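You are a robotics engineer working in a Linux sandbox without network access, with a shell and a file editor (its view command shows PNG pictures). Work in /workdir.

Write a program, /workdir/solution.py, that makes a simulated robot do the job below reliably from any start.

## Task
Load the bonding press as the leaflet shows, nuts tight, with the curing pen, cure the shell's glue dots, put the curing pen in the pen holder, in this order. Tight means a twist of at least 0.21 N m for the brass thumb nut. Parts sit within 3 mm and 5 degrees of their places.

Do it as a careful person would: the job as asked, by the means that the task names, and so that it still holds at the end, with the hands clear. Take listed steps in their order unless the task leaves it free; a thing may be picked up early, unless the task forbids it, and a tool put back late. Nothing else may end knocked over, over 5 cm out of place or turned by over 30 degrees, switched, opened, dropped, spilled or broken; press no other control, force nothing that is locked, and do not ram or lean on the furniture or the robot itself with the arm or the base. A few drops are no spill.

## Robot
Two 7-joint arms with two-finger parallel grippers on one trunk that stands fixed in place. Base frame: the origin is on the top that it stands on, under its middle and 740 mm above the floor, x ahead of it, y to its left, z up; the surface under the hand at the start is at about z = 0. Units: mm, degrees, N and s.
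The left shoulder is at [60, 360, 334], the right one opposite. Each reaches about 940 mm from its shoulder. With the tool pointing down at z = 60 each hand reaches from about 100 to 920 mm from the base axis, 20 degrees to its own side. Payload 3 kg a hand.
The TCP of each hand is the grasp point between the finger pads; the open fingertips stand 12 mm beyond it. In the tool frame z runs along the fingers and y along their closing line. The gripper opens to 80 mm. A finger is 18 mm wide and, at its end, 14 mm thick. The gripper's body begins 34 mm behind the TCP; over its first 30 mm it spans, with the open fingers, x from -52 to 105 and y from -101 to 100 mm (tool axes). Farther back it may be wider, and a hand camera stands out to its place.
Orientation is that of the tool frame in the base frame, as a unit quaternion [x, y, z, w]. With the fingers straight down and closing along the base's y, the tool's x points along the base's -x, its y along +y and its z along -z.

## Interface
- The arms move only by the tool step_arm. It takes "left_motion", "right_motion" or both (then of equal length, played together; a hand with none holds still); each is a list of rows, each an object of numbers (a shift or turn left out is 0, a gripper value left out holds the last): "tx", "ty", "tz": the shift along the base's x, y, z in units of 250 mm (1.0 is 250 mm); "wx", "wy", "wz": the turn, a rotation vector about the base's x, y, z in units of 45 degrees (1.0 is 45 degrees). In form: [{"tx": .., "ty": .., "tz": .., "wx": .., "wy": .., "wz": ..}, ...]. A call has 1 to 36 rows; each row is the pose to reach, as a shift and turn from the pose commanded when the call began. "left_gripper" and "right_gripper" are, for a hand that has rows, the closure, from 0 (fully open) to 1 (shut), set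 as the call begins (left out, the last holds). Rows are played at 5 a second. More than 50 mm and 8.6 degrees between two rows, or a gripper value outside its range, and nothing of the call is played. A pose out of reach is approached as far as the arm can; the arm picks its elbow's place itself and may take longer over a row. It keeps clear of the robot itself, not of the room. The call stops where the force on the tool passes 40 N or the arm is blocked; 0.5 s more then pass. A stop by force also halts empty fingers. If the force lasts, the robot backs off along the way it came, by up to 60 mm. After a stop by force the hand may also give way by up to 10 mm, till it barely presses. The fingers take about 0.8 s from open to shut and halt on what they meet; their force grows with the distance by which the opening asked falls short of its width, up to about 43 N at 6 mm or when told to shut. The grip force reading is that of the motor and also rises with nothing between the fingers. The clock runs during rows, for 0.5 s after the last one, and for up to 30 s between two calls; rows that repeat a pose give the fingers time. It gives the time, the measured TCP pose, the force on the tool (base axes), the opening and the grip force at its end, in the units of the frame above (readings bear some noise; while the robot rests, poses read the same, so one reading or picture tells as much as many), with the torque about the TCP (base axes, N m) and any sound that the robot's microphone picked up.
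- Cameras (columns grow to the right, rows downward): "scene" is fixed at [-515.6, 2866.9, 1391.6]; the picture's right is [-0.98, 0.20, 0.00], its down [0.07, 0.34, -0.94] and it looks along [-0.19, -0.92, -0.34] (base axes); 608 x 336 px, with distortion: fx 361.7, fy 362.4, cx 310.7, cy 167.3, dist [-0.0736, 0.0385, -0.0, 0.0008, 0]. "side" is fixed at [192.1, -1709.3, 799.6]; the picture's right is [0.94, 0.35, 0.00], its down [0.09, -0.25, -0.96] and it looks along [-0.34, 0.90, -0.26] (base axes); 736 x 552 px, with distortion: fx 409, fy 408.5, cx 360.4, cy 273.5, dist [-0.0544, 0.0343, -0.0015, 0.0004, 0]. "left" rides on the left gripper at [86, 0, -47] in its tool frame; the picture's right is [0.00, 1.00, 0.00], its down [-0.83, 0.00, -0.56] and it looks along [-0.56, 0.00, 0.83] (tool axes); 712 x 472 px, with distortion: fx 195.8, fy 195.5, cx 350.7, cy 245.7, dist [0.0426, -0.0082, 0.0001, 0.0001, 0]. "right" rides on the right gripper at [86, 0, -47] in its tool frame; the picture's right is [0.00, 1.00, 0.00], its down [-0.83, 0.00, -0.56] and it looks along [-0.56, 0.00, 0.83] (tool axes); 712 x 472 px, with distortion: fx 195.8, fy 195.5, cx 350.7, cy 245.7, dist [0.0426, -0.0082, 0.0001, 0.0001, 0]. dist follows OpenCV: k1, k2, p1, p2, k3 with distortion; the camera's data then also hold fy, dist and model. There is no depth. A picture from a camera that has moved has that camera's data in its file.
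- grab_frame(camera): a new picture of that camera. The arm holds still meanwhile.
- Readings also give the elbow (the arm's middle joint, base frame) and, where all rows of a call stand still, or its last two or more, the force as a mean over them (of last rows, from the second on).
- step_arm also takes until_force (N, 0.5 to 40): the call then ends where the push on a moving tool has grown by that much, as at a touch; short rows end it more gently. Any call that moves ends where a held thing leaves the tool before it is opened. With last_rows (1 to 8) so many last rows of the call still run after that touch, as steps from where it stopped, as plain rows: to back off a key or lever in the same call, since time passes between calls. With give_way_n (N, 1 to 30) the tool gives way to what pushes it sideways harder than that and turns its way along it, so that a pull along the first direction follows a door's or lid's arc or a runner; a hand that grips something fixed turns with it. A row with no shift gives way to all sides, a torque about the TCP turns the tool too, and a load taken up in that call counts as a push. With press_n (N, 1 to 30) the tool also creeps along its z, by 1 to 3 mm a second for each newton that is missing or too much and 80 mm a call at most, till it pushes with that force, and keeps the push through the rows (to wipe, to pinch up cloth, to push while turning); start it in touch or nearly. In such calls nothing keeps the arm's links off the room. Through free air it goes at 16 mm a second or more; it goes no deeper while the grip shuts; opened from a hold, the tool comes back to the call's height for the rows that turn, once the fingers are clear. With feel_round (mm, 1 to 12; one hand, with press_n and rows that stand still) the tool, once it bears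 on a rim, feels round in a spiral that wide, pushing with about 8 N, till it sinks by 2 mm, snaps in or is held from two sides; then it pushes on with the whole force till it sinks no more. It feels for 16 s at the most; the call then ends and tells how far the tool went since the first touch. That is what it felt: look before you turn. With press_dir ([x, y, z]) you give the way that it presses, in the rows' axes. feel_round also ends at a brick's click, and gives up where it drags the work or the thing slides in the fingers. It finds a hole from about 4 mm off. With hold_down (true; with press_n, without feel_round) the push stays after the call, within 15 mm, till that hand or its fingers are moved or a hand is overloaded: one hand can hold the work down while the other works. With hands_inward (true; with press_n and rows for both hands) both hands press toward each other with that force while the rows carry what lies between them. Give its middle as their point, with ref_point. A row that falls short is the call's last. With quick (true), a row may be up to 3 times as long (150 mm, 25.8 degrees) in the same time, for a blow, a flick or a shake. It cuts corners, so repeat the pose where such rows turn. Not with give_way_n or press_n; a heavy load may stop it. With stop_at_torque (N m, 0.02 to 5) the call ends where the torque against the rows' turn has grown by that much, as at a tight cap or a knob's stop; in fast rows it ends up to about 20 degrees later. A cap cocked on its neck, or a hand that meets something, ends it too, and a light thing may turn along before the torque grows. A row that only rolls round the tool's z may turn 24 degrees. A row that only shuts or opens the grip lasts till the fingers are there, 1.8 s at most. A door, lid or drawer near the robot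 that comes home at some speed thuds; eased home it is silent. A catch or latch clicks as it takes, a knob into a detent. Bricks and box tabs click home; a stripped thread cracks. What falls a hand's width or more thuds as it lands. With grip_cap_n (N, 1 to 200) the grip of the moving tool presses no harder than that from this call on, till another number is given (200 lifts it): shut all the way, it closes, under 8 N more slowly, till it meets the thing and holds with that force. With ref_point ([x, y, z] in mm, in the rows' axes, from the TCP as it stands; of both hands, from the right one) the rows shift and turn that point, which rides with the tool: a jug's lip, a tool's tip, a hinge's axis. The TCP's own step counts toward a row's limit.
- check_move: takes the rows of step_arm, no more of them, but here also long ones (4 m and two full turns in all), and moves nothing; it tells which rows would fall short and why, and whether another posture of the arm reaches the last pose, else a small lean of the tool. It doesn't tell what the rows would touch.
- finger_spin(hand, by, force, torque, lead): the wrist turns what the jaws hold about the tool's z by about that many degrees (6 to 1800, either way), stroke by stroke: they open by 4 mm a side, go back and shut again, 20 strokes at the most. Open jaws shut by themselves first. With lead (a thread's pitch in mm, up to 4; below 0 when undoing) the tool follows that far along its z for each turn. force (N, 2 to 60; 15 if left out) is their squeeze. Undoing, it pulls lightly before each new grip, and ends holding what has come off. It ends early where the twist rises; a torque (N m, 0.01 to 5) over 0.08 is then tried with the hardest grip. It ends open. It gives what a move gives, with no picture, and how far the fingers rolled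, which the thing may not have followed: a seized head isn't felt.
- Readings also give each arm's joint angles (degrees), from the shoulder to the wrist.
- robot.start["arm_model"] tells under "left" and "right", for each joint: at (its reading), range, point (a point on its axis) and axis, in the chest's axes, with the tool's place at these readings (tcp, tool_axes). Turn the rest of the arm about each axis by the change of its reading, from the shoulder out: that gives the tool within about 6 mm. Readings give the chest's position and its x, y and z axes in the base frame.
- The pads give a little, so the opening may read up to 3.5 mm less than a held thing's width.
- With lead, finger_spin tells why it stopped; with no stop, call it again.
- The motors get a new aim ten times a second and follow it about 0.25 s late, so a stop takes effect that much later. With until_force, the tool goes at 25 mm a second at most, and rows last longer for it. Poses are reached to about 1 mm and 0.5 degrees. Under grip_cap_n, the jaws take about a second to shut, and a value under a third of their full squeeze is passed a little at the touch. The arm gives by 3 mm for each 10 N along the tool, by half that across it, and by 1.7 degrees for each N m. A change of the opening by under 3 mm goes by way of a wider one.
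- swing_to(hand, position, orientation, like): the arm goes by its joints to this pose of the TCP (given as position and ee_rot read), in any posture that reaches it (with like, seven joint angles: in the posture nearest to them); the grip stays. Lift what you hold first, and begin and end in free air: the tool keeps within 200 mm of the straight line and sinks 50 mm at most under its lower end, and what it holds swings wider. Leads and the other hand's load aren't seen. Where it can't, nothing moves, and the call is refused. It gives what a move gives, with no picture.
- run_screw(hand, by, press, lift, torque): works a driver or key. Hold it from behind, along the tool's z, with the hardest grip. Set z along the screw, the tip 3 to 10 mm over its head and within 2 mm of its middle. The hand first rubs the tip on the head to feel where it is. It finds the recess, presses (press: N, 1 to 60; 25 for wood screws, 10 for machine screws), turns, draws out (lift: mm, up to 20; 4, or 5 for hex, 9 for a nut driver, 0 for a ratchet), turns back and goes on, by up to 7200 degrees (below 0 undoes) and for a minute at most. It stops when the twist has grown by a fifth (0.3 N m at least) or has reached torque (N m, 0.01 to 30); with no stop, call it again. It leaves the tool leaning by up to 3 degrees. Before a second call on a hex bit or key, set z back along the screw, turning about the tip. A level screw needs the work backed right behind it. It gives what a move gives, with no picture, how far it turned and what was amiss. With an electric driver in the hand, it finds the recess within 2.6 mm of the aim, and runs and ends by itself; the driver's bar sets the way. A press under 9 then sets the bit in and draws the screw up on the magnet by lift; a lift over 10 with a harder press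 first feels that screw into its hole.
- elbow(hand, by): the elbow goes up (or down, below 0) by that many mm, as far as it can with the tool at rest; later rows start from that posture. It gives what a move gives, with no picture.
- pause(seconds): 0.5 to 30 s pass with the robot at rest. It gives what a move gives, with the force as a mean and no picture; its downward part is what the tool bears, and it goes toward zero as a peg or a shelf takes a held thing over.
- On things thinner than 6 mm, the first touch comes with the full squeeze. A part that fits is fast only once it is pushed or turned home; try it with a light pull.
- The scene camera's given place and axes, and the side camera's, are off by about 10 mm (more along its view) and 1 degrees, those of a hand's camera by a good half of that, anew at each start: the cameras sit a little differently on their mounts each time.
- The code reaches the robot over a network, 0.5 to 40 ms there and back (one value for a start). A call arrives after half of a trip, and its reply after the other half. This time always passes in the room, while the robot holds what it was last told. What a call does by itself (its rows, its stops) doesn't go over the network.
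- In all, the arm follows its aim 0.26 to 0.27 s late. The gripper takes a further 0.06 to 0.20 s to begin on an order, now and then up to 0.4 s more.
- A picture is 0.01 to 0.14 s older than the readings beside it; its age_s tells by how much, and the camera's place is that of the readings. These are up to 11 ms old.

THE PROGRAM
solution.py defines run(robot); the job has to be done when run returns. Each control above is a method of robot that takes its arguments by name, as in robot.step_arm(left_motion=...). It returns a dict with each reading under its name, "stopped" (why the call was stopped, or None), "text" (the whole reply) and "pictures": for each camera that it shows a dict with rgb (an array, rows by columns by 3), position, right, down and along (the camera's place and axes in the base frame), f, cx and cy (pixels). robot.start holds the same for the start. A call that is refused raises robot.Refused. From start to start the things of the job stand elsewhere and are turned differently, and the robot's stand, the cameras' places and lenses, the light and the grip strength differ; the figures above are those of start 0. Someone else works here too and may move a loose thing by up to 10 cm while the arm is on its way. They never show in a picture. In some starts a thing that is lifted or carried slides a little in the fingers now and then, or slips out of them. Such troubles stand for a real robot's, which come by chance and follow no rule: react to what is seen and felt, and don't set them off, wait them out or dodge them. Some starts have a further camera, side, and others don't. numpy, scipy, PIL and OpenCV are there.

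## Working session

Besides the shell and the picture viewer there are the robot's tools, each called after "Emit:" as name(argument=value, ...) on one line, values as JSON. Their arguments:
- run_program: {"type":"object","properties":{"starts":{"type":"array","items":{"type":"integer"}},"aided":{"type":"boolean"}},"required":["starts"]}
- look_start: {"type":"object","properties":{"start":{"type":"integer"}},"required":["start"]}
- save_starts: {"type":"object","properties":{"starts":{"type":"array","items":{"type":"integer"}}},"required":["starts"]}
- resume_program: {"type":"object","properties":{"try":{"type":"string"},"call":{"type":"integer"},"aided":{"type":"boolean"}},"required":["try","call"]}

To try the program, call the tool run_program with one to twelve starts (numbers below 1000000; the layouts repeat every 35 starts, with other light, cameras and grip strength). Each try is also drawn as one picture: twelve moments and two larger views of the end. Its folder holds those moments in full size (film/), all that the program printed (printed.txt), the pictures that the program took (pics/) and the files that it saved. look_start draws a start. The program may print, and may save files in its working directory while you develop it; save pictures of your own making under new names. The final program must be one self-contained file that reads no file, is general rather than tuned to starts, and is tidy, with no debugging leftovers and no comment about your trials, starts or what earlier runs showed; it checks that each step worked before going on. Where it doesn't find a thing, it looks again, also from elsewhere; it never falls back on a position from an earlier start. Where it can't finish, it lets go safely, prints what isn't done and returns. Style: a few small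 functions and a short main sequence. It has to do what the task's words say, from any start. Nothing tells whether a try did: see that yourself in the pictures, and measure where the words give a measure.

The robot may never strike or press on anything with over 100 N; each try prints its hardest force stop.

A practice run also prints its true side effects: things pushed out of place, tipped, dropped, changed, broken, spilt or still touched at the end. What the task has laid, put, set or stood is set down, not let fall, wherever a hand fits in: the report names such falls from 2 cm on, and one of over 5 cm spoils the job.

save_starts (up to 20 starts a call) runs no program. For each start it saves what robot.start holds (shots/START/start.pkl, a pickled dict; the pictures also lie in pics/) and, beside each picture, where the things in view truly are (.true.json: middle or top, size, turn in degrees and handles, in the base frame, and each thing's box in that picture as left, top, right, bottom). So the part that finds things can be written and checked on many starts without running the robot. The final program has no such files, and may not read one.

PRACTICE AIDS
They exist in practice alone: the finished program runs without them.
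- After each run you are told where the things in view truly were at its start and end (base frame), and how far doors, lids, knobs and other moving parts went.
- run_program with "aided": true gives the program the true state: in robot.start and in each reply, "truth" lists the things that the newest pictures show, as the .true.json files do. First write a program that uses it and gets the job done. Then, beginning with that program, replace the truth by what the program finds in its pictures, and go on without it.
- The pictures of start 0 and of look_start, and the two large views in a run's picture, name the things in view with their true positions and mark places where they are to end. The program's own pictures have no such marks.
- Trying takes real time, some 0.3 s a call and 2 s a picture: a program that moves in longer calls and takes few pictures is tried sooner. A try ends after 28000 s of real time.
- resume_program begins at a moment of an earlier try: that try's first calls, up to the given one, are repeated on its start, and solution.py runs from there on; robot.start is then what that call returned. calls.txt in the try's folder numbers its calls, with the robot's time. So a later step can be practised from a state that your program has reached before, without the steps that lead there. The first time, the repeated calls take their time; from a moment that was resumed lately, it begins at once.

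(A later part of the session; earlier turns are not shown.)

```bash
cd /workdir; for s in 46 47 48 49; do echo == $s; grep "SHOT\|move_aside\|STOP\|!! take\|SOUND\|-> \[[lr] w\|-> False" runs/040_start$s/log.txt | sed 's/move_aside/MA/; s/ s0.[0-9]* m0.[0-9]*//; s/ F \[.*//; s/\[ *\]$//; s/  */ /g' | grep -v "STOP" | cut -c1-125; done | head -150
```

```text
== 46
 134 SHOT PIN <pin [356. 107. 0.]> [356.0, 107.0, 16.0] 109.0 0 [0.0, 31.0]
 149 MA <pin [356. 107. 0.]> fallen pin 
 149 -> False 
 149 MA <pin [356. 107. 0.]> upturned pin 
 149 -> [l w30 (356.0,107.0,24.0 y-120 l10)->(430.0,-40.1,24.0 y-30 l10)] 
 208 MA <pin [430. -40.1 0. ]> fallen pin 
 208 -> False 
 208 MA <pin [430. -40.1 0. ]> upturned pin 
 208 -> [l w30 (426.5,-46.1,20.0 y-120 l45)->(373.5,93.9,20.0 y-60 l45)] 
 264 MA <pin [370. 99.9 0. ]> fallen pin 
 264 -> False 
 264 MA <pin [370. 99.9 0. ]> upturned pin 
 264 -> [l w30 (373.5,93.9,20.0 y-60 l45)->(373.5,93.9,20.0 y-60 l45)] 
 338 SHOT NUT <nut [ 260. -231. 0.]> [260.0, -231.0, 7.0] 136.0 0 [0.0, 14.0]
 352 MA <nut [ 260. -231. 0.]> nut on its rim 
 352 -> False 
 352 MA <nut [ 260. -231. 0.]> upturned nut 
 367 -> [l w46 (260.0,-231.0,16.0 y-120 l0)->(370.0,-0.1,16.0 y-150 l-0)] 
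 404 MA <nut [370. -0.1 0. ]> nut on its rim 
 404 -> False 
 404 MA <nut [370. -0.1 0. ]> upturned nut 
 404 -> [l w46 (370.0,-0.1,16.0 y-150 l0)->(430.0,39.9,16.0 y-30 l-0)] 
 439 MA <nut [430. 39.9 0. ]> nut on its rim 
 439 -> False 
 439 MA <nut [430. 39.9 0. ]> upturned nut 
 439 -> [l w46 (430.0,39.9,16.0 y-30 l0)->(430.0,39.9,16.0 y-30 l-0)] 
 471 MA <display [342.7 343.9 0. ] y72.0> display on its end 
 471 -> [l w42 (349.9,365.8,16.2 y72 l50)->(400.0,-48.4,55.0 y-90 l-40)] 
 516 SHOT END <end [400. -60.1 0. ] y-90.0> [401.0, -60.0, 32.0] -7.0 90 [0.0, 64.0]
 531 MA <end [400. -60.1 0. ] y-90.0> display 
 531 -> [l w42 (400.0,-70.1,54.0 y-90 l60)->(505.6,374.4,21.9 y-45 l-22)] 
 577 SHOT UPTURNED_DISPLAY <display [520. 361. 0.] y135.0> [520.0, 361.0, 5.0] -45.0 180 [0.0, 9.0]
 597 MA <display [520. 361. 0.] y135.0> display on its end 
 597 -> False 
 597 MA <display [520. 361. 0.] y135.0> upturned display 
 597 -> [l w44 (520.0,361.0,16.0 y-45 l0)->(520.0,359.9,16.0 y-90 l-0)] 
 620 MA <display [520. 359.9 0. ] y90.0> display on its end 
 620 -> False 
 620 MA <display [520. 359.9 0. ] y90.0> upturned display 
 620 -> [l w44 (520.0,359.9,16.0 y-90 l0)->(520.0,359.9,16.0 y-90 l-0)] 
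 642 MA <display [520. 359.9 0. ] y90.0> display on its end 
 642 -> False 
 642 MA <display [520. 359.9 0. ] y90.0> upturned display 
 642 -> [l w44 (520.0,359.9,16.0 y-90 l0)->(520.0,359.9,16.0 y-90 l-0)] 
 671 MA <shell [ 392.6 -188.2 0. ] y153.6> shell on its end 
 671 -> [l w76 (358.6,-171.3,16.2 y154 l40)->(400.0,-60.4,90.0 y-90 l-50)] 
 690 !! take the fingers did not get hold of the upturned shell
 690 !! MA the fingers did not get hold of the upturned shell
== 47
 138 SHOT PIN <pin [359. 63. 0.]> [359.0, 63.0, 16.0] 5.0 0 [0.0, 31.0]
 154 MA <pin [359. 63. 0.]> fallen pin 
 154 -> False 
 154 MA <pin [359. 63. 0.]> upturned pin 
 154 -> [l w30 (359.0,63.0,24.0 y-160 l10)->(280.0,-84.7,24.0 y-120 l10)] 
 205 MA <pin [280. -84.7 0. ]> fallen pin 
 205 -> [l w30 (287.0,-84.7,20.0 y0 l45)->(281.8,-84.7,20.0 y-180 l-25)] 
 254 SHOT LYING_PIN <pin [283. -86. 0.] y180.0> [283.0, -86.0, 7.0] -90.0 90 [-3.0, 17.0]
 272 MA <stand [283. -86. 0.] y180.0> upturned pin 
 272 -> False 
 272 MA <stand [283. -86. 0.] y180.0> stand 
 286 -> [r w42 (283.0,-86.0,13.5 y90 l0)->(280.0,-14.7,13.5 y135 l-0)] 
 321 MA <stand [280. -14.7 0. ] y-135.0> upturned pin 
 321 -> [r w30 (276.5,-18.2,16.2 y-135 l50)->(280.0,-22.5,23.6 y90 l-27)] 
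 367 SHOT UPTURNED_PIN <pin [280. -19. 0.]> [280.0, -19.0, 16.0] -146.0 180 [0.0, 31.0]
 380 MA <pin [280. -19. 0.]> fallen pin 
 394 -> [l w30 (277.6,-25.6,20.0 y-110 l45)->(281.8,-84.7,20.0 y-180 l-25)] 
 439 SHOT LYING_PIN <pin [283. -86. 0.] y180.0> [283.0, -86.0, 7.0] 90.0 90 [-3.0, 17.0]
 468 SHOT NUT <nut [349. -42. 0.]> [349.0, -42.0, 7.0] 176.0 0 [0.0, 14.0]
 486 MA <nut [349. -42. 0.]> nut on its rim 
 486 -> [l w42 (344.1,-42.9,16.2 y-170 l52)->(350.0,3.3,22.0 y-90 l-26)] 
 529 SHOT NUT_ON_RIM <rim [350. -1. 0.] y-90.0> [350.0, -1.0, 14.0] -180.0 90 [-3.0, 31.0]
 544 MA <rim [350. -1. 0.] y-90.0> thumb nut 
 544 -> [l w42 (350.0,-9.0,19.0 y-90 l45)->(369.0,-73.0,20.6 y-60 l-25)] 
 582 SHOT UPTURNED_NUT <nut [371. -75. 0.]> [371.0, -75.0, 7.0] 135.0 180 [0.0, 14.0]
 597 MA <nut [371. -75. 0.]> nut on its rim 
 597 -> [l w42 (366.3,-73.3,16.2 y160 l52)->(350.0,3.3,22.0 y-90 l-26)] 
 639 SHOT NUT_ON_RIM <rim [345. -1. 0.] y-90.0> [345.0, -1.0, 14.0] 178.0 90 [-6.0, 33.0]
 654 MA <rim [345. -1. 0.] y-90.0> thumb nut 
 654 -> [l w42 (345.0,-9.0,19.0 y-90 l45)->(369.0,-73.0,20.6 y-60 l-25)] 
 698 SHOT NUT <nut [370. -74. 0.]> [370.0, -74.0, 7.0] 165.0 0 [0.0, 14.0]
 714 MA <display [405.5 556.7 0. ] y115.5> display on its end 
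 714 -> [l w42 (395.6,577.5,16.2 y115 l46)->(308.3,-6.4,55.0 y-135 l-44)] 
 771 SHOT END <end [300. -14.7 0. ] y-135.0> [299.0, -15.0, 32.0] -50.0 90 [0.0, 64.0]
 786 MA <end [300. -14.7 0. ] y-135.0> display 
 799 -> [r w42 (292.9,-21.8,54.0 y-135 l60)->(314.4,-29.1,21.9 y135 l-22)] 
 849 SHOT UPTURNED_DISPLAY <display [300. -15. 0.] y135.0> [300.0, -15.0, 5.0] -45.0 180 [0.0, 9.0]
 861 MA <display [300. -15. 0.] y135.0> display on its end 
 861 -> False 
 861 MA <display [300. -15. 0.] y135.0> upturned display 
 872 -> [l w44 (300.0,-15.0,16.0 y135 l0)->(520.0,455.3,16.0 y-90 l-0)] 
 892 !! take the fingers did not get hold of the upturned display
 892 !! MA the fingers did not get hold of the upturned display
 892 MA <shell [335.5 268. 0. ] y116.6> shell on its end 
 892 -> False 
 892 MA <shell [335.5 268. 0. ] y116.6> upturned shell 
 892 -> False 
== 48
 135 SHOT PIN <pin [283. 62. 0.]> [283.0, 62.0, 16.0] 30.0 0 [0.0, 31.0]
 166 MA <pin [283. 62. 0.]> fallen pin 
 166 -> False 
 166 MA <pin [283. 62. 0.]> upturned pin 
 166 -> [r w21 (282.0,67.9,29.0 y100 l50)->(370.0,111.1,29.0 y90 l50)] 
 219 MA <pin [370. 105.1 0. ]> fallen pin 
 238 -> [l w30 (375.4,109.6,20.0 y40 l50)->(391.3,356.4,20.0 y-135 l-20)] 
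 287 SHOT LYING_PIN <pin [395. 354. 0.] y-135.0> [395.0, 354.0, 7.0] -47.0 90 [-1.0, 15.0]
 302 MA <stand [395. 354. 0.] y-135.0> upturned pin 
 311 -> [r w30 (391.5,350.5,16.2 y-135 l50)->(423.2,-281.0,23.6 y-30 l-27)] 
 366 SHOT UPTURNED_PIN <pin [ 426. -283. 0.]> [426.0, -283.0, 16.0] 140.0 180 [0.0, 31.0]
 382 MA <pin [ 426. -283. 0.]> fallen pin 
 398 -> [l w30 (419.9,-279.5,20.0 y150 l50)->(391.3,356.4,20.0 y-135 l-20)] 
 450 SHOT LYING_PIN <pin [392. 358. 0.] y-135.0> [392.0, 358.0, 7.0] 135.0 90 [-1.0, 15.0]
 480 SHOT NUT <nut [ 444. -184. 0.]> [444.0, -184.0, 7.0] -148.0 0 [0.0, 14.0]
 497 MA <nut [ 444. -184. 0.]> nut on its rim 
 497 -> False 
 497 MA <nut [ 444. -184. 0.]> upturned nut 
 497 -> [l w46 (444.0,-184.0,16.0 y-100 l0)->(440.0,-264.9,16.0 y-60 l-0)] 
 530 MA <nut [ 440. -264.9 0. ]> nut on its rim 
 530 -> False 
 530 MA <nut [ 440. -264.9 0. ]> upturned nut 
 530 -> [l w46 (440.0,-264.9,16.0 y-130 l0)->(440.0,-264.9,16.0 y-60 l-0)] 
 566 MA <nut [ 440. -264.9 0. ]> nut on its rim 
 566 -> False 
 566 MA <nut [ 440. -264.9 0. ]> upturned nut 
 566 -> [l w46 (440.0,-264.9,16.0 y-130 l0)->(440.0,-264.9,16.0 y-60 l-0)] 
 598 MA <display [542.6 304.9 0. ] y104.5> display on its end 
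 598 -> False 
 598 MA <display [542.6 304.9 0. ] y104.5> upturned display 
 598 -> [l w44 (542.6,304.9,16.0 y-76 l0)->(520.0,355.1,16.0 y-90 l-0)] 
 632 MA <display [520. 355.1 0. ] y90.0> display on its end 
 632 -> [l w42 (520.0,378.1,16.2 y90 l46)->(398.3,-186.7,55.0 y-135 l-44)] 
 683 SHOT END <end [ 390. -194.9 0. ] y-135.0> [387.0, -197.0, 32.0] 45.0 90 [0.0, 64.0]
 701 MA <end [ 390. -194.9 0. ] y-135.0> display 
 701 -> [l w42 (382.9,-202.0,54.0 y-135 l56)->(505.6,369.5,21.9 y-45 l-26)] 
 724 !! MA the display on its end slipped out of the fingers
 730 MA <shell [445.6 7.9 0. ] y96.5> shell on its end 
 740 -> [r w76 (441.3,45.6,16.2 y97 l40)->(430.0,65.4,90.0 y90 l-50)] 
== 49
 135 SHOT PIN <pin [417. 117. 0.]> [417.0, 117.0, 16.0] 18.0 0 [0.0, 31.0]
 150 MA <pin [417. 117. 0.]> fallen pin 
 150 -> [l w30 (419.4,110.4,20.0 y-70 l45)->(520.0,357.0,20.0 y-90 l-25)] 
 201 SHOT LYING_PIN <pin [522. 358. 0.] y-90.0> [522.0, 358.0, 7.0] 2.0 90 [-1.0, 15.0]
 220 MA <stand [522. 358. 0.] y-90.0> upturned pin 
 220 -> [l w30 (522.0,353.0,16.2 y-90 l50)->(513.2,359.1,23.6 y-30 l-27)] 
 264 SHOT UPTURNED_PIN <pin [516. 356. 0.]> [516.0, 356.0, 16.0] 49.0 180 [0.0, 31.0]
 283 MA <pin [516. 356. 0.]> fallen pin 
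 283 -> [l w30 (516.0,349.0,20.0 y-90 l45)->(520.0,357.0,20.0 y-90 l-25)] 
 327 SHOT LYING_PIN <pin [519. 358. 0.] y-90.0> [519.0, 358.0, 7.0] 0.0 90 [-3.0, 17.0]
 359 SHOT NUT <nut [ 490. -164. 0.]> [490.0, -164.0, 7.0] -10.0 0 [0.0, 14.0]
 378 MA <nut [ 490. -164. 0.]> nut on its rim 
```

```bash
cd /workdir && wc -l src/*.py && cat src/p1_core.py src/p2*.py
```

```text
  269 src/p1_core.py
  247 src/p2_vision.py
  281 src/p3_things.py
  245 src/p4_plan.py
  400 src/p5_work.py
  158 src/p6_job.py
 1600 total
"""Loads the bonding press, tightens its nuts, cures the glue dots and puts the curing pen back.

Lengths are in mm and angles in degrees, in the base frame unless a name says otherwise.
"""
from collections import Counter, namedtuple
from contextlib import suppress
from copy import copy
from dataclasses import dataclass, replace
from functools import lru_cache
from itertools import islice, product

import cv2
import numpy as np
from scipy.ndimage import map_coordinates
from scipy.optimize import least_squares
from scipy.spatial.transform import Rotation as Rot

UP = np.array([0., 0., 1.])
CAMERA = np.array([86., 0., -47.])  # a hand camera's place in its tool frame
HIGH = 315.  # a fingertip height that clears everything on the bench
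AT_REST = [25, 0, -85, 111, 0, 69, 0]  # joint angles that turn the shoulder's bulge out of the other arm's way

# Where the hands take pictures of the bench: bearing and distance from the arm's base, and lean.
STATIONS = (45, 330, 20), (18, 480, 15), (0, 330, 20), (-14, 480, 15), (-45, 520, 15), (-40, 330, 20), (-80, 300, 20)
OTHER_STATIONS = (60, 300, 25), (30, 400, 10), (5, 500, 5), (-20, 270, 30), (-30, 470, 5), (-60, 400, 15), (-70, 260, 30)


class Trouble(Exception):
    """A step that did not work, and may be tried again."""


class GiveUp(Exception):
    """The job can't be finished."""


# ---------------------------------------------------------------- geometry

def wrap(angle, period=360.):
    return (angle + period / 2) % period - period / 2


def turn(yaw):
    return Rot.from_euler('z', yaw, degrees=True)


def heading(yaw):
    return np.array([np.cos(np.radians(yaw)), np.sin(np.radians(yaw)), 0.])


def bearing(vector):
    return np.degrees(np.arctan2(vector[1], vector[0]))


def gap(a, b):
    """Distance between two points, seen from above."""
    return float(np.hypot(a[0] - b[0], a[1] - b[1]))


def at_height(p, z):
    return np.array([p[0], p[1], z], float)


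class Pose(namedtuple('Pose', 'p yaw lean')):
    """A hand's pose with level jaws. At yaw 0 its camera is on the robot's side; lean raises the camera."""

    @property
    def rot(self):
        return Rot.from_euler('yz', [180 + self.lean, self.yaw], degrees=True)

    def shifted(self, by):
        return self._replace(p=self.p + by)

    def at_height(self, z):
        return self._replace(p=at_height(self.p, z))


# ---------------------------------------------------------------- the hands

class Hand:
    """One arm with its gripper and camera."""

    def __init__(self, robot, name):
        self.robot, self.name = robot, name
        self.side = 1 if name == 'left' else -1
        self.base = at_height(robot.start['arm_model'][name]['point'][0], robot.start['chest position'][2])
        self.mount = np.zeros(6)  # how the camera sits off its given place, in its own axes
        self.white = None  # the bench's colour in this camera
        self.held = None  # what it carries, in the tool frame
        self.grip = None  # how that was taken, and what for
        self.parked = False
        self.read(robot.start)

    def read(self, reply):
        self.reply = reply
        self.p = np.array(reply[self.name + '_position'], float)
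        self.rot = Rot.from_quat(reply[self.name + '_ee_rot'])
        self.width = reply[self.name + '_grip_width']
        self.joints = list(reply[self.name + '_joint angles'])
        self.stopped = reply['stopped']
        yaw = bearing(self.rot.apply([0, 1, 0])) - 90
        finger = self.rot.apply(UP)
        self.pose = Pose(self.p, yaw, np.degrees(np.arctan2(-finger @ heading(yaw), -finger[2])))

    def polar(self, pose):
        """Bearing, distance, height, wrist roll and lean of a pose, about this arm's own base."""
        azimuth = bearing(pose.p - self.base)
        return np.array([azimuth, gap(pose.p, self.base), pose.p[2],
                         wrap(pose.yaw - azimuth + 45 * self.side), pose.lean])

    def unpolar(self, azimuth, radius, z, roll, lean):
        return Pose(at_height(self.base + radius * heading(azimuth), z), azimuth + roll - 45 * self.side, lean)

    def wrist(self, pose):
        """About where the forearm ends, from the shoulder."""
        finger = pose.rot.apply(UP)
        back = pose.p - 207 * finger - self.base
        outward = at_height(back, 0) - (at_height(back, 0) @ finger) * finger
        return back - 88 * outward / np.linalg.norm(outward)

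    def slack(self, pose):
        """How far the arm stays from being folded up, stretched or out of wrist roll; below 0 it can't."""
        span = np.linalg.norm(self.wrist(pose))
        return min(span - 228, 700 - span, gap(pose.p - 207 * pose.rot.apply(UP), self.base) - 200, 2 * (150 - abs(self.polar(pose)[3])))

    def arc(self, start, end):
        """Poses on a way that is straight far from the arm's base and goes round it near by, so that the arm doesn't fold up."""
        a, b = self.polar(start), self.polar(end)
        length = np.hypot(np.radians(b[0] - a[0]) * max(a[1], b[1]), np.linalg.norm((b - a)[1:3]))
        count = int(max(length / 40, np.hypot(abs(b[0] - a[0] + b[3] - a[3]), b[4] - a[4]) / 7.5)) + 1
        poses = []
        for k in range(1, count):
            step = a + (b - a) * k / count
            half, off = np.radians([min(abs(b[0] - a[0]) / 2, 80), min(abs(step[0] - (a[0] + b[0]) / 2), 80)])
            step[1] = max(step[1] * np.cos(half) / np.cos(off), min(step[1], 400))
            while step[1] < 400 and abs(step[3]) < 150 and self.slack(self.unpolar(*step)) < 0:
                step[1] += 5
            poses.append(self.unpolar(*step))
        return poses + [end]

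    def rows(self, poses):
        rows, last = [], np.zeros(3)
        for pose in poses:
            spin = (pose.rot * self.rot.inv()).as_rotvec(degrees=True)
            if np.linalg.norm(spin - last) > 180:  # a turn that goes on past half a circle
                spin *= 1 - 360 / np.linalg.norm(spin)
            rows.append(dict(zip(('tx', 'ty', 'tz', 'wx', 'wy', 'wz'), map(float, [*(pose.p - self.p) / 250, *spin / 45]))))
            last = spin
        return rows

    def call(self, control, **arguments):
        try:
            self.read(control(**arguments))
        except self.robot.Refused as refusal:
            raise Trouble(f'the robot refused a move: {refusal}') from refusal

    def step(self, rows, opening=None, **options):
        if opening is not None:
            options[self.name + '_gripper'] = float(np.clip(1 - opening / 80, 0, 1))
        self.call(self.robot.step_arm, **{self.name + '_motion': rows}, **options)

    def follow(self, poses, speed=42, rest=0, opening=None, **options):
        """Moves through the poses, by at most `speed` mm a row; False where something stopped it."""
        path, last = [], self.pose
        for pose in poses:
            yaw, lean = wrap(pose.yaw - last.yaw), pose.lean - last.lean
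            count = int(max(np.linalg.norm(pose.p - last.p) / speed, np.hypot(yaw, lean) / 7.8)) + 1
            path += [Pose(last.p + (pose.p - last.p) * k, last.yaw + yaw * k, last.lean + lean * k)
                     for k in np.arange(1, count + 1) / count]
            last = pose
        path += [last] * rest
        while path:
            count = min(len(path), 36)
            while sum(abs(wrap(b.yaw - a.yaw)) for a, b in zip(path, path[1:count])) > 150:
                count -= 1
            self.step(self.rows(path[:count]), opening, **options)
            if self.stopped:
                return False
            path = path[count:]
            if path and np.linalg.norm(path[0].p - self.p) > 48:
                return self.follow(path, speed, 0, opening, **options)
        return True

    def error(self, pose):
        return max(np.linalg.norm(pose.p - self.p), 2 * np.degrees((pose.rot * self.rot.inv()).magnitude()))

    def settle(self, pose, within=.5):
        """Corrects the small error that a move leaves."""
        for _ in range(4):
            if self.error(pose) < within or not self.follow([pose], speed=15, rest=1):
                break
        return self.error(pose) < within + 1.5

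    def unwind(self):
        """Rolls the wrist back toward the middle of its range."""
        by = -self.side * (self.joints[6] + 45)
        self.follow([self.pose._replace(yaw=self.pose.yaw + by * k) for k in (.5, 1)])

    def swing_to(self, pose, joints):
        self.call(self.robot.swing_to, hand=self.name, position=pose.p.tolist(), orientation=pose.rot.as_quat().tolist(), like=joints)

    def set_opening(self, opening, **options):
        self.step([{}] * (2 + int(abs(opening - self.width) / 25)), opening, **options)

    def look(self):
        return View(self.robot.grab_frame(camera=self.name)['pictures'][self.name], self)


class View:
    """A hand camera's picture, with the way between its pixels and the room."""

    def __init__(self, picture, hand):
        self.picture, self.hand, self.pose = picture, hand, hand.pose
        self.rgb = picture['rgb']
        self.given = np.array([picture['right'], picture['down'], picture['along']]).T
        self.lens = hand.p + hand.rot.apply(CAMERA)
        height, width = self.rgb.shape[:2]
        self.open = np.zeros((height, width), bool)  # off the picture's rim and clear of the hand's own fingers
        self.open[3:int(.64 * height), 3:-3] = True
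        self.open[3:int(.9 * height), abs(np.arange(width) - picture['cx']) < .9 * hand.width] = True

    def without(self, mask):
        """The view with a part of it painted over in the colours round that part."""
        view, kept = copy(self), np.float32(~mask)
        paint = cv2.blur(self.rgb * kept[..., None], (25, 25)) / (cv2.blur(kept, (25, 25))[..., None] + 1e-6)
        view.rgb, view.open = np.where(mask[..., None], np.uint8(paint + .5), self.rgb), self.open & ~mask
        return view

    @property
    def eye(self):
        return self.lens + self.given @ self.hand.mount[:3]

    @property
    def axes(self):
        return self.given @ cv2.Rodrigues(np.radians(self.hand.mount[3:]))[0]

    def distort(self, x, y):
        k1, k2, p1, p2 = self.picture.get('dist', [0] * 4)[:4]
        r = x * x + y * y
        gain = 1 + (k1 + k2 * r) * r
        return x * gain + 2 * p1 * x * y + p2 * (r + 2 * x * x), y * gain + 2 * p2 * x * y + p1 * (r + 2 * y * y)

    def pixels(self, points):
        x, y, z = np.tensordot(self.axes, points - self.eye, (0, -1))
        depth = np.maximum(z, np.sqrt(x * x + y * y) / 2.4 + 1e-6)
        x, y = self.distort(x / depth, y / depth)
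        p = self.picture
        return np.stack([p['cx'] + p['f'] * x, p['cy'] + p.get('fy', p['f']) * y], -1)

    def rays(self, pixels):
        p, pixels = self.picture, np.asarray(pixels, float)
        x, y = u, v = (pixels[..., 0] - p['cx']) / p['f'], (pixels[..., 1] - p['cy']) / p.get('fy', p['f'])
        for _ in range(8):
            a, b = self.distort(x, y)
            x, y = x + u - a, y + v - b
        return np.stack([x, y, np.ones_like(x)], -1) @ self.axes.T

    def sees(self, points):
        u, v = np.moveaxis(self.pixels(points), -1, 0).astype(int)
        return self.open[v.clip(0, self.open.shape[0] - 1), u.clip(0, self.open.shape[1] - 1)]

    def remoteness(self, points):
        """Low for what the camera sees from near and from above."""
        return np.sqrt((points - self.eye) ** 2 @ [2.2, 2.2, 1])

    def sample(self, image, points):
        pixels = self.pixels(points).astype(np.float32)
        if pixels.ndim == 3:
            return cv2.remap(image, pixels, None, cv2.INTER_LINEAR, borderMode=cv2.BORDER_REPLICATE)
        return map_coordinates(image, pixels.T[::-1], order=1, mode='nearest')
# ---------------------------------------------------------------- seeing

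# A colour's range of hue and its usual strength, against the bench taken as white.
COLOURS = {'amber': (0, 35, .4), 'brass': (30, 60, .4), 'green': (62, 115, .4), 'teal': (115, 225, .1),
           'blue': (200, 240, .25), 'purple': (238, 290, .25)}


@lru_cache(maxsize=30)
def channel(view, name):
    """How strongly each pixel shows a colour, about 1 for the real thing; the other names give brightness."""
    rgb = view.rgb / np.float32(view.hand.white)
    if name not in COLOURS:
        grey = rgb @ np.float32([1, 1, 1]) / 3
        if name == 'shine':  # the same in the shade as in the light
            return 5 * np.log(np.maximum(grey, .4))
        return (grey - 1) * {'light': 2, 'dark': -2}[name]
    low, high, usual = COLOURS[name]
    rgb = cv2.GaussianBlur(rgb, (0, 0), .6)
    hue, saturation, value = cv2.split(cv2.cvtColor(rgb, cv2.COLOR_RGB2HSV))
    strength = np.maximum(rgb @ np.float32([-.69, 1, -.31]), 0) if name == 'teal' else saturation * value
    strength *= np.clip(((high - low) / 2 - abs(wrap(hue - (low + high) / 2))) / 8 + .5, 0, 1) / usual
    if name == 'brass':  # its glare burns out red and green alike
        strength[(np.minimum(view.rgb[..., 0], view.rgb[..., 1]) > 235) & (saturation > .12)] = 1.5
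    return strength


def bench_colour(views):
    points = Chart((330, 0, 0), (250, 600), 15).points(0)
    return np.median(np.concatenate([view.sample(view.rgb, points)[view.sees(points)] for view in views]), 0)


# A model's edge: the channel is higher inside than outside, or just differs if it isn't `signed`. It shows
# where `facing` holds the cosine between its normal and the way to the camera.
Edge = namedtuple('Edge', 'points normals channel facing signed', defaults=[True])
ALL, FAR, NEAR, SIDE = (-2, 2), (-2, 0), (0, 2), (-.14, .14)


def circles(places, radius, z, colour, facing=ALL, sign=1):
    """Level circles. With sign -1 the channel is higher outside, with 0 on either side."""
    normals = np.array([heading(a) for a in np.arange(0, 360, 7.5 if facing == SIDE else 15 if radius > 6.5 else 22.5)])
    points = np.concatenate([at_height(place, z) + radius * normals for place in places])
    return Edge(points, (sign or 1) * np.tile(normals, (len(places), 1)), colour, facing, sign != 0)


def line(through, z, colour, facing=ALL, spacing=5.):
    """An edge through some points, with the inside on its right."""
    points, normals = [], []
    for a, b in zip(through, through[1:]):
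        count = int(gap(a, b) / spacing) + 1
        points += list(np.linspace(at_height(a, z), at_height(b, z), 2 * count + 1)[1::2])
        normals += [heading(bearing(np.subtract(b, a)) + 90)] * count
    return Edge(np.array(points), np.array(normals), colour, facing)


def corners(x, y):
    return [(a * x, b * y) for a, b in ((1, 1), (1, -1), (-1, -1), (-1, 1))]


def rectangle(length, width, z, colour, facing=ALL, middle=(0, 0)):
    return line(np.add((corners(length / 2, width / 2) * 2)[:5], middle), z, colour, facing)


def flanks(profile, z, colour):
    """The two sides of something that is as wide to the left of its x axis as to the right."""
    return [line(through, z, colour, ALL, 2.) for through in (profile, [(x, -y) for x, y in profile[::-1]])]


def band(x, radius, colour, signed=True):
    """An edge over the back of a cylinder that lies along x, with the inside toward -x."""
    points = [(x, radius * np.sin(a), radius * (1 + np.cos(a))) for a in np.linspace(-1.4, 1.4, 25)]
    return Edge(np.array(points), np.tile(heading(0), (25, 1)), colour, ALL, signed)


MIDDLE = [(0, 0)]
SHIFT, SLIDE, RISE, FREE = np.eye(6)[:2], np.eye(6)[[0, 1, 5]], np.eye(6)[2:3], np.eye(6)


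def showing(view, edges, p, rot):
    """The parts of the edges that a view can show."""
    shown = []
    for edge in edges:
        points = p + rot.apply(edge.points)
        toward = rot.inv().apply(view.eye - points)[:, :2]
        cosine = (toward * edge.normals[:, :2]).sum(1) / (np.linalg.norm(toward, axis=1) + 1e-6)
        keep = (cosine >= edge.facing[0]) & (cosine < edge.facing[1]) & view.sees(points)
        if keep.sum() > 1:
            shown.append(edge._replace(points=edge.points[keep], normals=edge.normals[keep]))
    return shown


def contrast(view, edges, places, turns, reach):
    """For each trial pose, the mean step of the picture across the edges."""
    steps = []
    for edge in edges:
        probes = np.concatenate([edge.points - reach * edge.normals, edge.points + reach * edge.normals])
        values = view.sample(channel(view, edge.channel), places[:, None] + probes @ turns.transpose(0, 2, 1))
        inside, outside = np.split(values, 2, axis=1)
        steps.append(np.tanh(inside - outside if edge.signed else abs(inside - outside)))
    return np.concatenate(steps, 1).mean(1)


def fit(edges, p, rot, views, moves=SLIDE, step=2.):
    """Moves a model, only in the ways listed (shift and turn, six numbers each), till its edges lie best
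    on those of the pictures. Gives the place, the turn and the contrast."""
    shown = [(view, part) for view in views if (part := showing(view, edges, p, rot))]
    if not shown:
        return p, rot, 0.
    lever = max(np.linalg.norm(edge.points[:, :2], axis=1).max() for edge in edges)
    trials = np.array(list(product([0, 1, -1, 2, -2][:5 if len(moves) < 4 else 3], repeat=len(moves)))) @ moves
    for _ in range(30):
        places = p + step * trials[:, :3]
        turns = Rot.from_rotvec(step / max(lever, 25) * trials[:, 3:]) * rot
        scores = np.mean([contrast(view, part, places, turns.as_matrix(), max(step, np.linalg.norm(p - view.eye) / 220))
                          for view, part in shown], 0)
        best = scores.argmax()
        p, rot = places[best], turns[best]
        if best == 0 or len(moves) < 4 and abs(trials[best]).max() < 1.5:
            step /= 2
        if step < .1:
            break
    return p, rot, scores[best]


def best_fit(edges, places, rots, views, moves, step=2.):
    return max((fit(edges, p, rot, views, moves, step) for p, rot in product(places, rots)), key=lambda result: result[2])


class Chart:
    """A level patch of the room, drawn from the views that look at each of its points most squarely."""

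    def __init__(self, centre, half, cell):
        self.cell, self.level = cell, centre[2]
        self.x, self.y = (centre[k] + cell * np.arange(-(half[k] // cell), half[k] // cell + 1) for k in (0, 1))

    def points(self, z):
        x, y = np.meshgrid(self.x, self.y, indexing='ij')
        return np.stack([x, y, np.full_like(x, self.level + z, float)], -1)

    def lookup(self, view, z):
        """The column, row and remoteness of each point in a view, filled in from every eighth point."""
        x, y = np.meshgrid(*(axis[0] + 8 * self.cell * np.arange(len(axis) // 8 + 2) for axis in (self.x, self.y)), indexing='ij')
        points = np.stack([x, y, np.full_like(x, self.level + z, float)], -1)
        coarse = np.float32(np.dstack([view.pixels(points), view.remoteness(points)]))
        return cv2.split(cv2.warpAffine(coarse, np.eye(2, 3) * 8, (len(self.y), len(self.x))))

    def draw(self, views, z, name, count=3, least=1, treat=lambda layer: layer):
        """The median of a channel over the best views at each point; 0 where too few see it."""
        costs = np.full((count, len(self.x), len(self.y)), np.inf, np.float32)
        layers = np.zeros_like(costs)
        for view in views:
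            u, v, cost = self.lookup(view, z)
            layer = treat(cv2.remap(channel(view, name), u, v, cv2.INTER_LINEAR, borderMode=cv2.BORDER_REPLICATE))
            cost[cv2.remap(np.uint8(view.open), u, v, cv2.INTER_NEAREST) == 0] = np.inf
            for k in range(count):  # sorts it in among the best so far
                better = cost < costs[k]
                costs[k], cost = np.minimum(cost, costs[k]), np.maximum(cost, costs[k])
                layers[k], layer = np.where(better, layer, layers[k]), np.where(better, layers[k], layer)
        seen = np.isfinite(costs)
        return np.median(np.where(seen, layers, layers[0]), 0) * seen[least - 1]

    def spots(self, views, z, sign, radius):
        """How much lighter (or darker) each point is than the circle round it, in the direction where that is least."""
        def treat(layer):
            layer = cv2.GaussianBlur(sign * layer, (0, 0), radius / 4.5 / self.cell)
            shifts = [np.round(heading(a)[:2] * radius / self.cell).astype(int) for a in range(0, 180, 30)]
            return layer - np.max([np.roll(layer, s, (0, 1)) + np.roll(layer, -s, (0, 1)) for s in shifts], 0) / 2
        return self.draw(views, z, 'shine', 5, 2, treat)

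    def kernel(self, edge, yaw, reach):
        radius = int((np.linalg.norm(edge.points[:, :2], axis=1).max() + reach) / self.cell) + 2
        kernel = np.zeros((2 * radius + 1,) * 2, np.float32)
        for shift in np.array([-1, -.5, .5, 1]) * reach:
            cells = np.round(turn(yaw).apply(edge.points + shift * edge.normals)[:, :2] / self.cell).astype(int) + radius
            np.add.at(kernel, tuple(cells.T), -np.sign(shift) / 2 / len(cells))
        return cv2.GaussianBlur(kernel, (0, 0), .6)

    def match(self, views, edges, yaws, reach=4.):
        """At each point, how well the worst of the edges matches at the best of the yaws, and that yaw."""
        images = [self.draw(views, float(edge.points[0, 2]), edge.channel) for edge in edges]
        images = [np.minimum(image, 1) if edge.channel in COLOURS else image for image, edge in zip(images, edges)]
        best, best_yaws = np.full_like(images[0], -9), np.zeros_like(images[0])
        for yaw in yaws:
            scores = np.min([cv2.filter2D(image, -1, self.kernel(edge, yaw, reach)) for image, edge in zip(images, edges)], 0)
            best_yaws[scores > best] = yaw
            best = np.maximum(best, scores)
        return best, best_yaws

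    def peaks(self, scores, yaws, count=1, apart=20):
        """The highest scores, each with its place and yaw."""
        scores, points, found = scores.copy(), self.points(0), []
        for _ in range(count):
            cell = np.unravel_index(scores.argmax(), scores.shape)
            found.append((float(scores[cell]), points[cell], float(yaws[cell])))
            scores[np.linalg.norm(points - points[cell], axis=-1) < apart] = -9
        return found


# ---------------------------------------------------------------- the press and the cameras' mounts

DECK = 64.  # the height of the press's deck
HOLES = corners(36, 36.5)  # in the press's frame, whose x runs from stud to stud
STUDS = [(78, 0), (-78, 0)]
RING = [circles(MIDDLE, 6.25, DECK, 'light'), circles(MIDDLE, 4.25, DECK, 'light', sign=-1)]


def find_press(views):
    """The rough middle and yaw of the press's dark deck."""
    chart = Chart((330, 0, 0), (330, 660), 4)
    (score, p, yaw), = chart.peaks(*chart.match(views, [rectangle(188, 106, DECK, 'dark')], np.arange(0, 180, 6), 16))
    if score < .3:
        raise Trouble('the press is not in sight')
    return p, yaw


def ring_pixels(view, p, yaw):
    """The pixels at which a view shows the bright rings round the four pin holes, by the hole's number."""
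    found = {}
    for k, hole in enumerate(HOLES):
        chart = Chart(p + turn(yaw).apply(at_height(hole, 0)), (27, 27), 1)
        (_, place, _), = chart.peaks(*chart.match([view], RING, [0], 1.5))
        place, _, score = fit(RING, place, turn(0), [view], SHIFT, 1.)
        if score > .3 and view.sees(place + UP * DECK):
            found[k] = view.pixels(place + UP * DECK)
    return found if len(found) > 2 else {}


def calibrate(views, p, yaw):
    """Fits the cameras' mounts and the press's place to the rings, as seen in the views."""
    hands = list({view.hand: 0 for view in views})
    holes = np.array([at_height(hole, DECK) for hole in HOLES])

    def misses(x):
        for k, hand in enumerate(hands):
            hand.mount = x[3 + 6 * k:9 + 6 * k].copy()
        places = at_height(x, 0) + turn(x[2]).apply(holes)
        return np.concatenate([(view.pixels(places[list(rings)]) - list(rings.values())).ravel() for view, rings in seen]
                              + [hand.mount * np.repeat([.02, .2], 3) for hand in hands])

    x = np.concatenate([p[:2], [yaw]] + [hand.mount for hand in hands])
    for _ in range(2):
        seen = [(view, rings) for view in views if (rings := ring_pixels(view, at_height(x, 0), x[2]))]
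        if any(sum(view.hand is hand for view, _ in seen) < 3 for hand in hands):
            raise Trouble("the press's pin holes are not in sight")
        for scale in (4, 1, .3):
            x = least_squares(misses, x, loss='cauchy', f_scale=scale).x
    calibrate.info = np.median(abs(misses(x))), np.mean(abs(misses(x)) > 1), len(seen), len(views)
    return at_height(x, 0), x[2]
```

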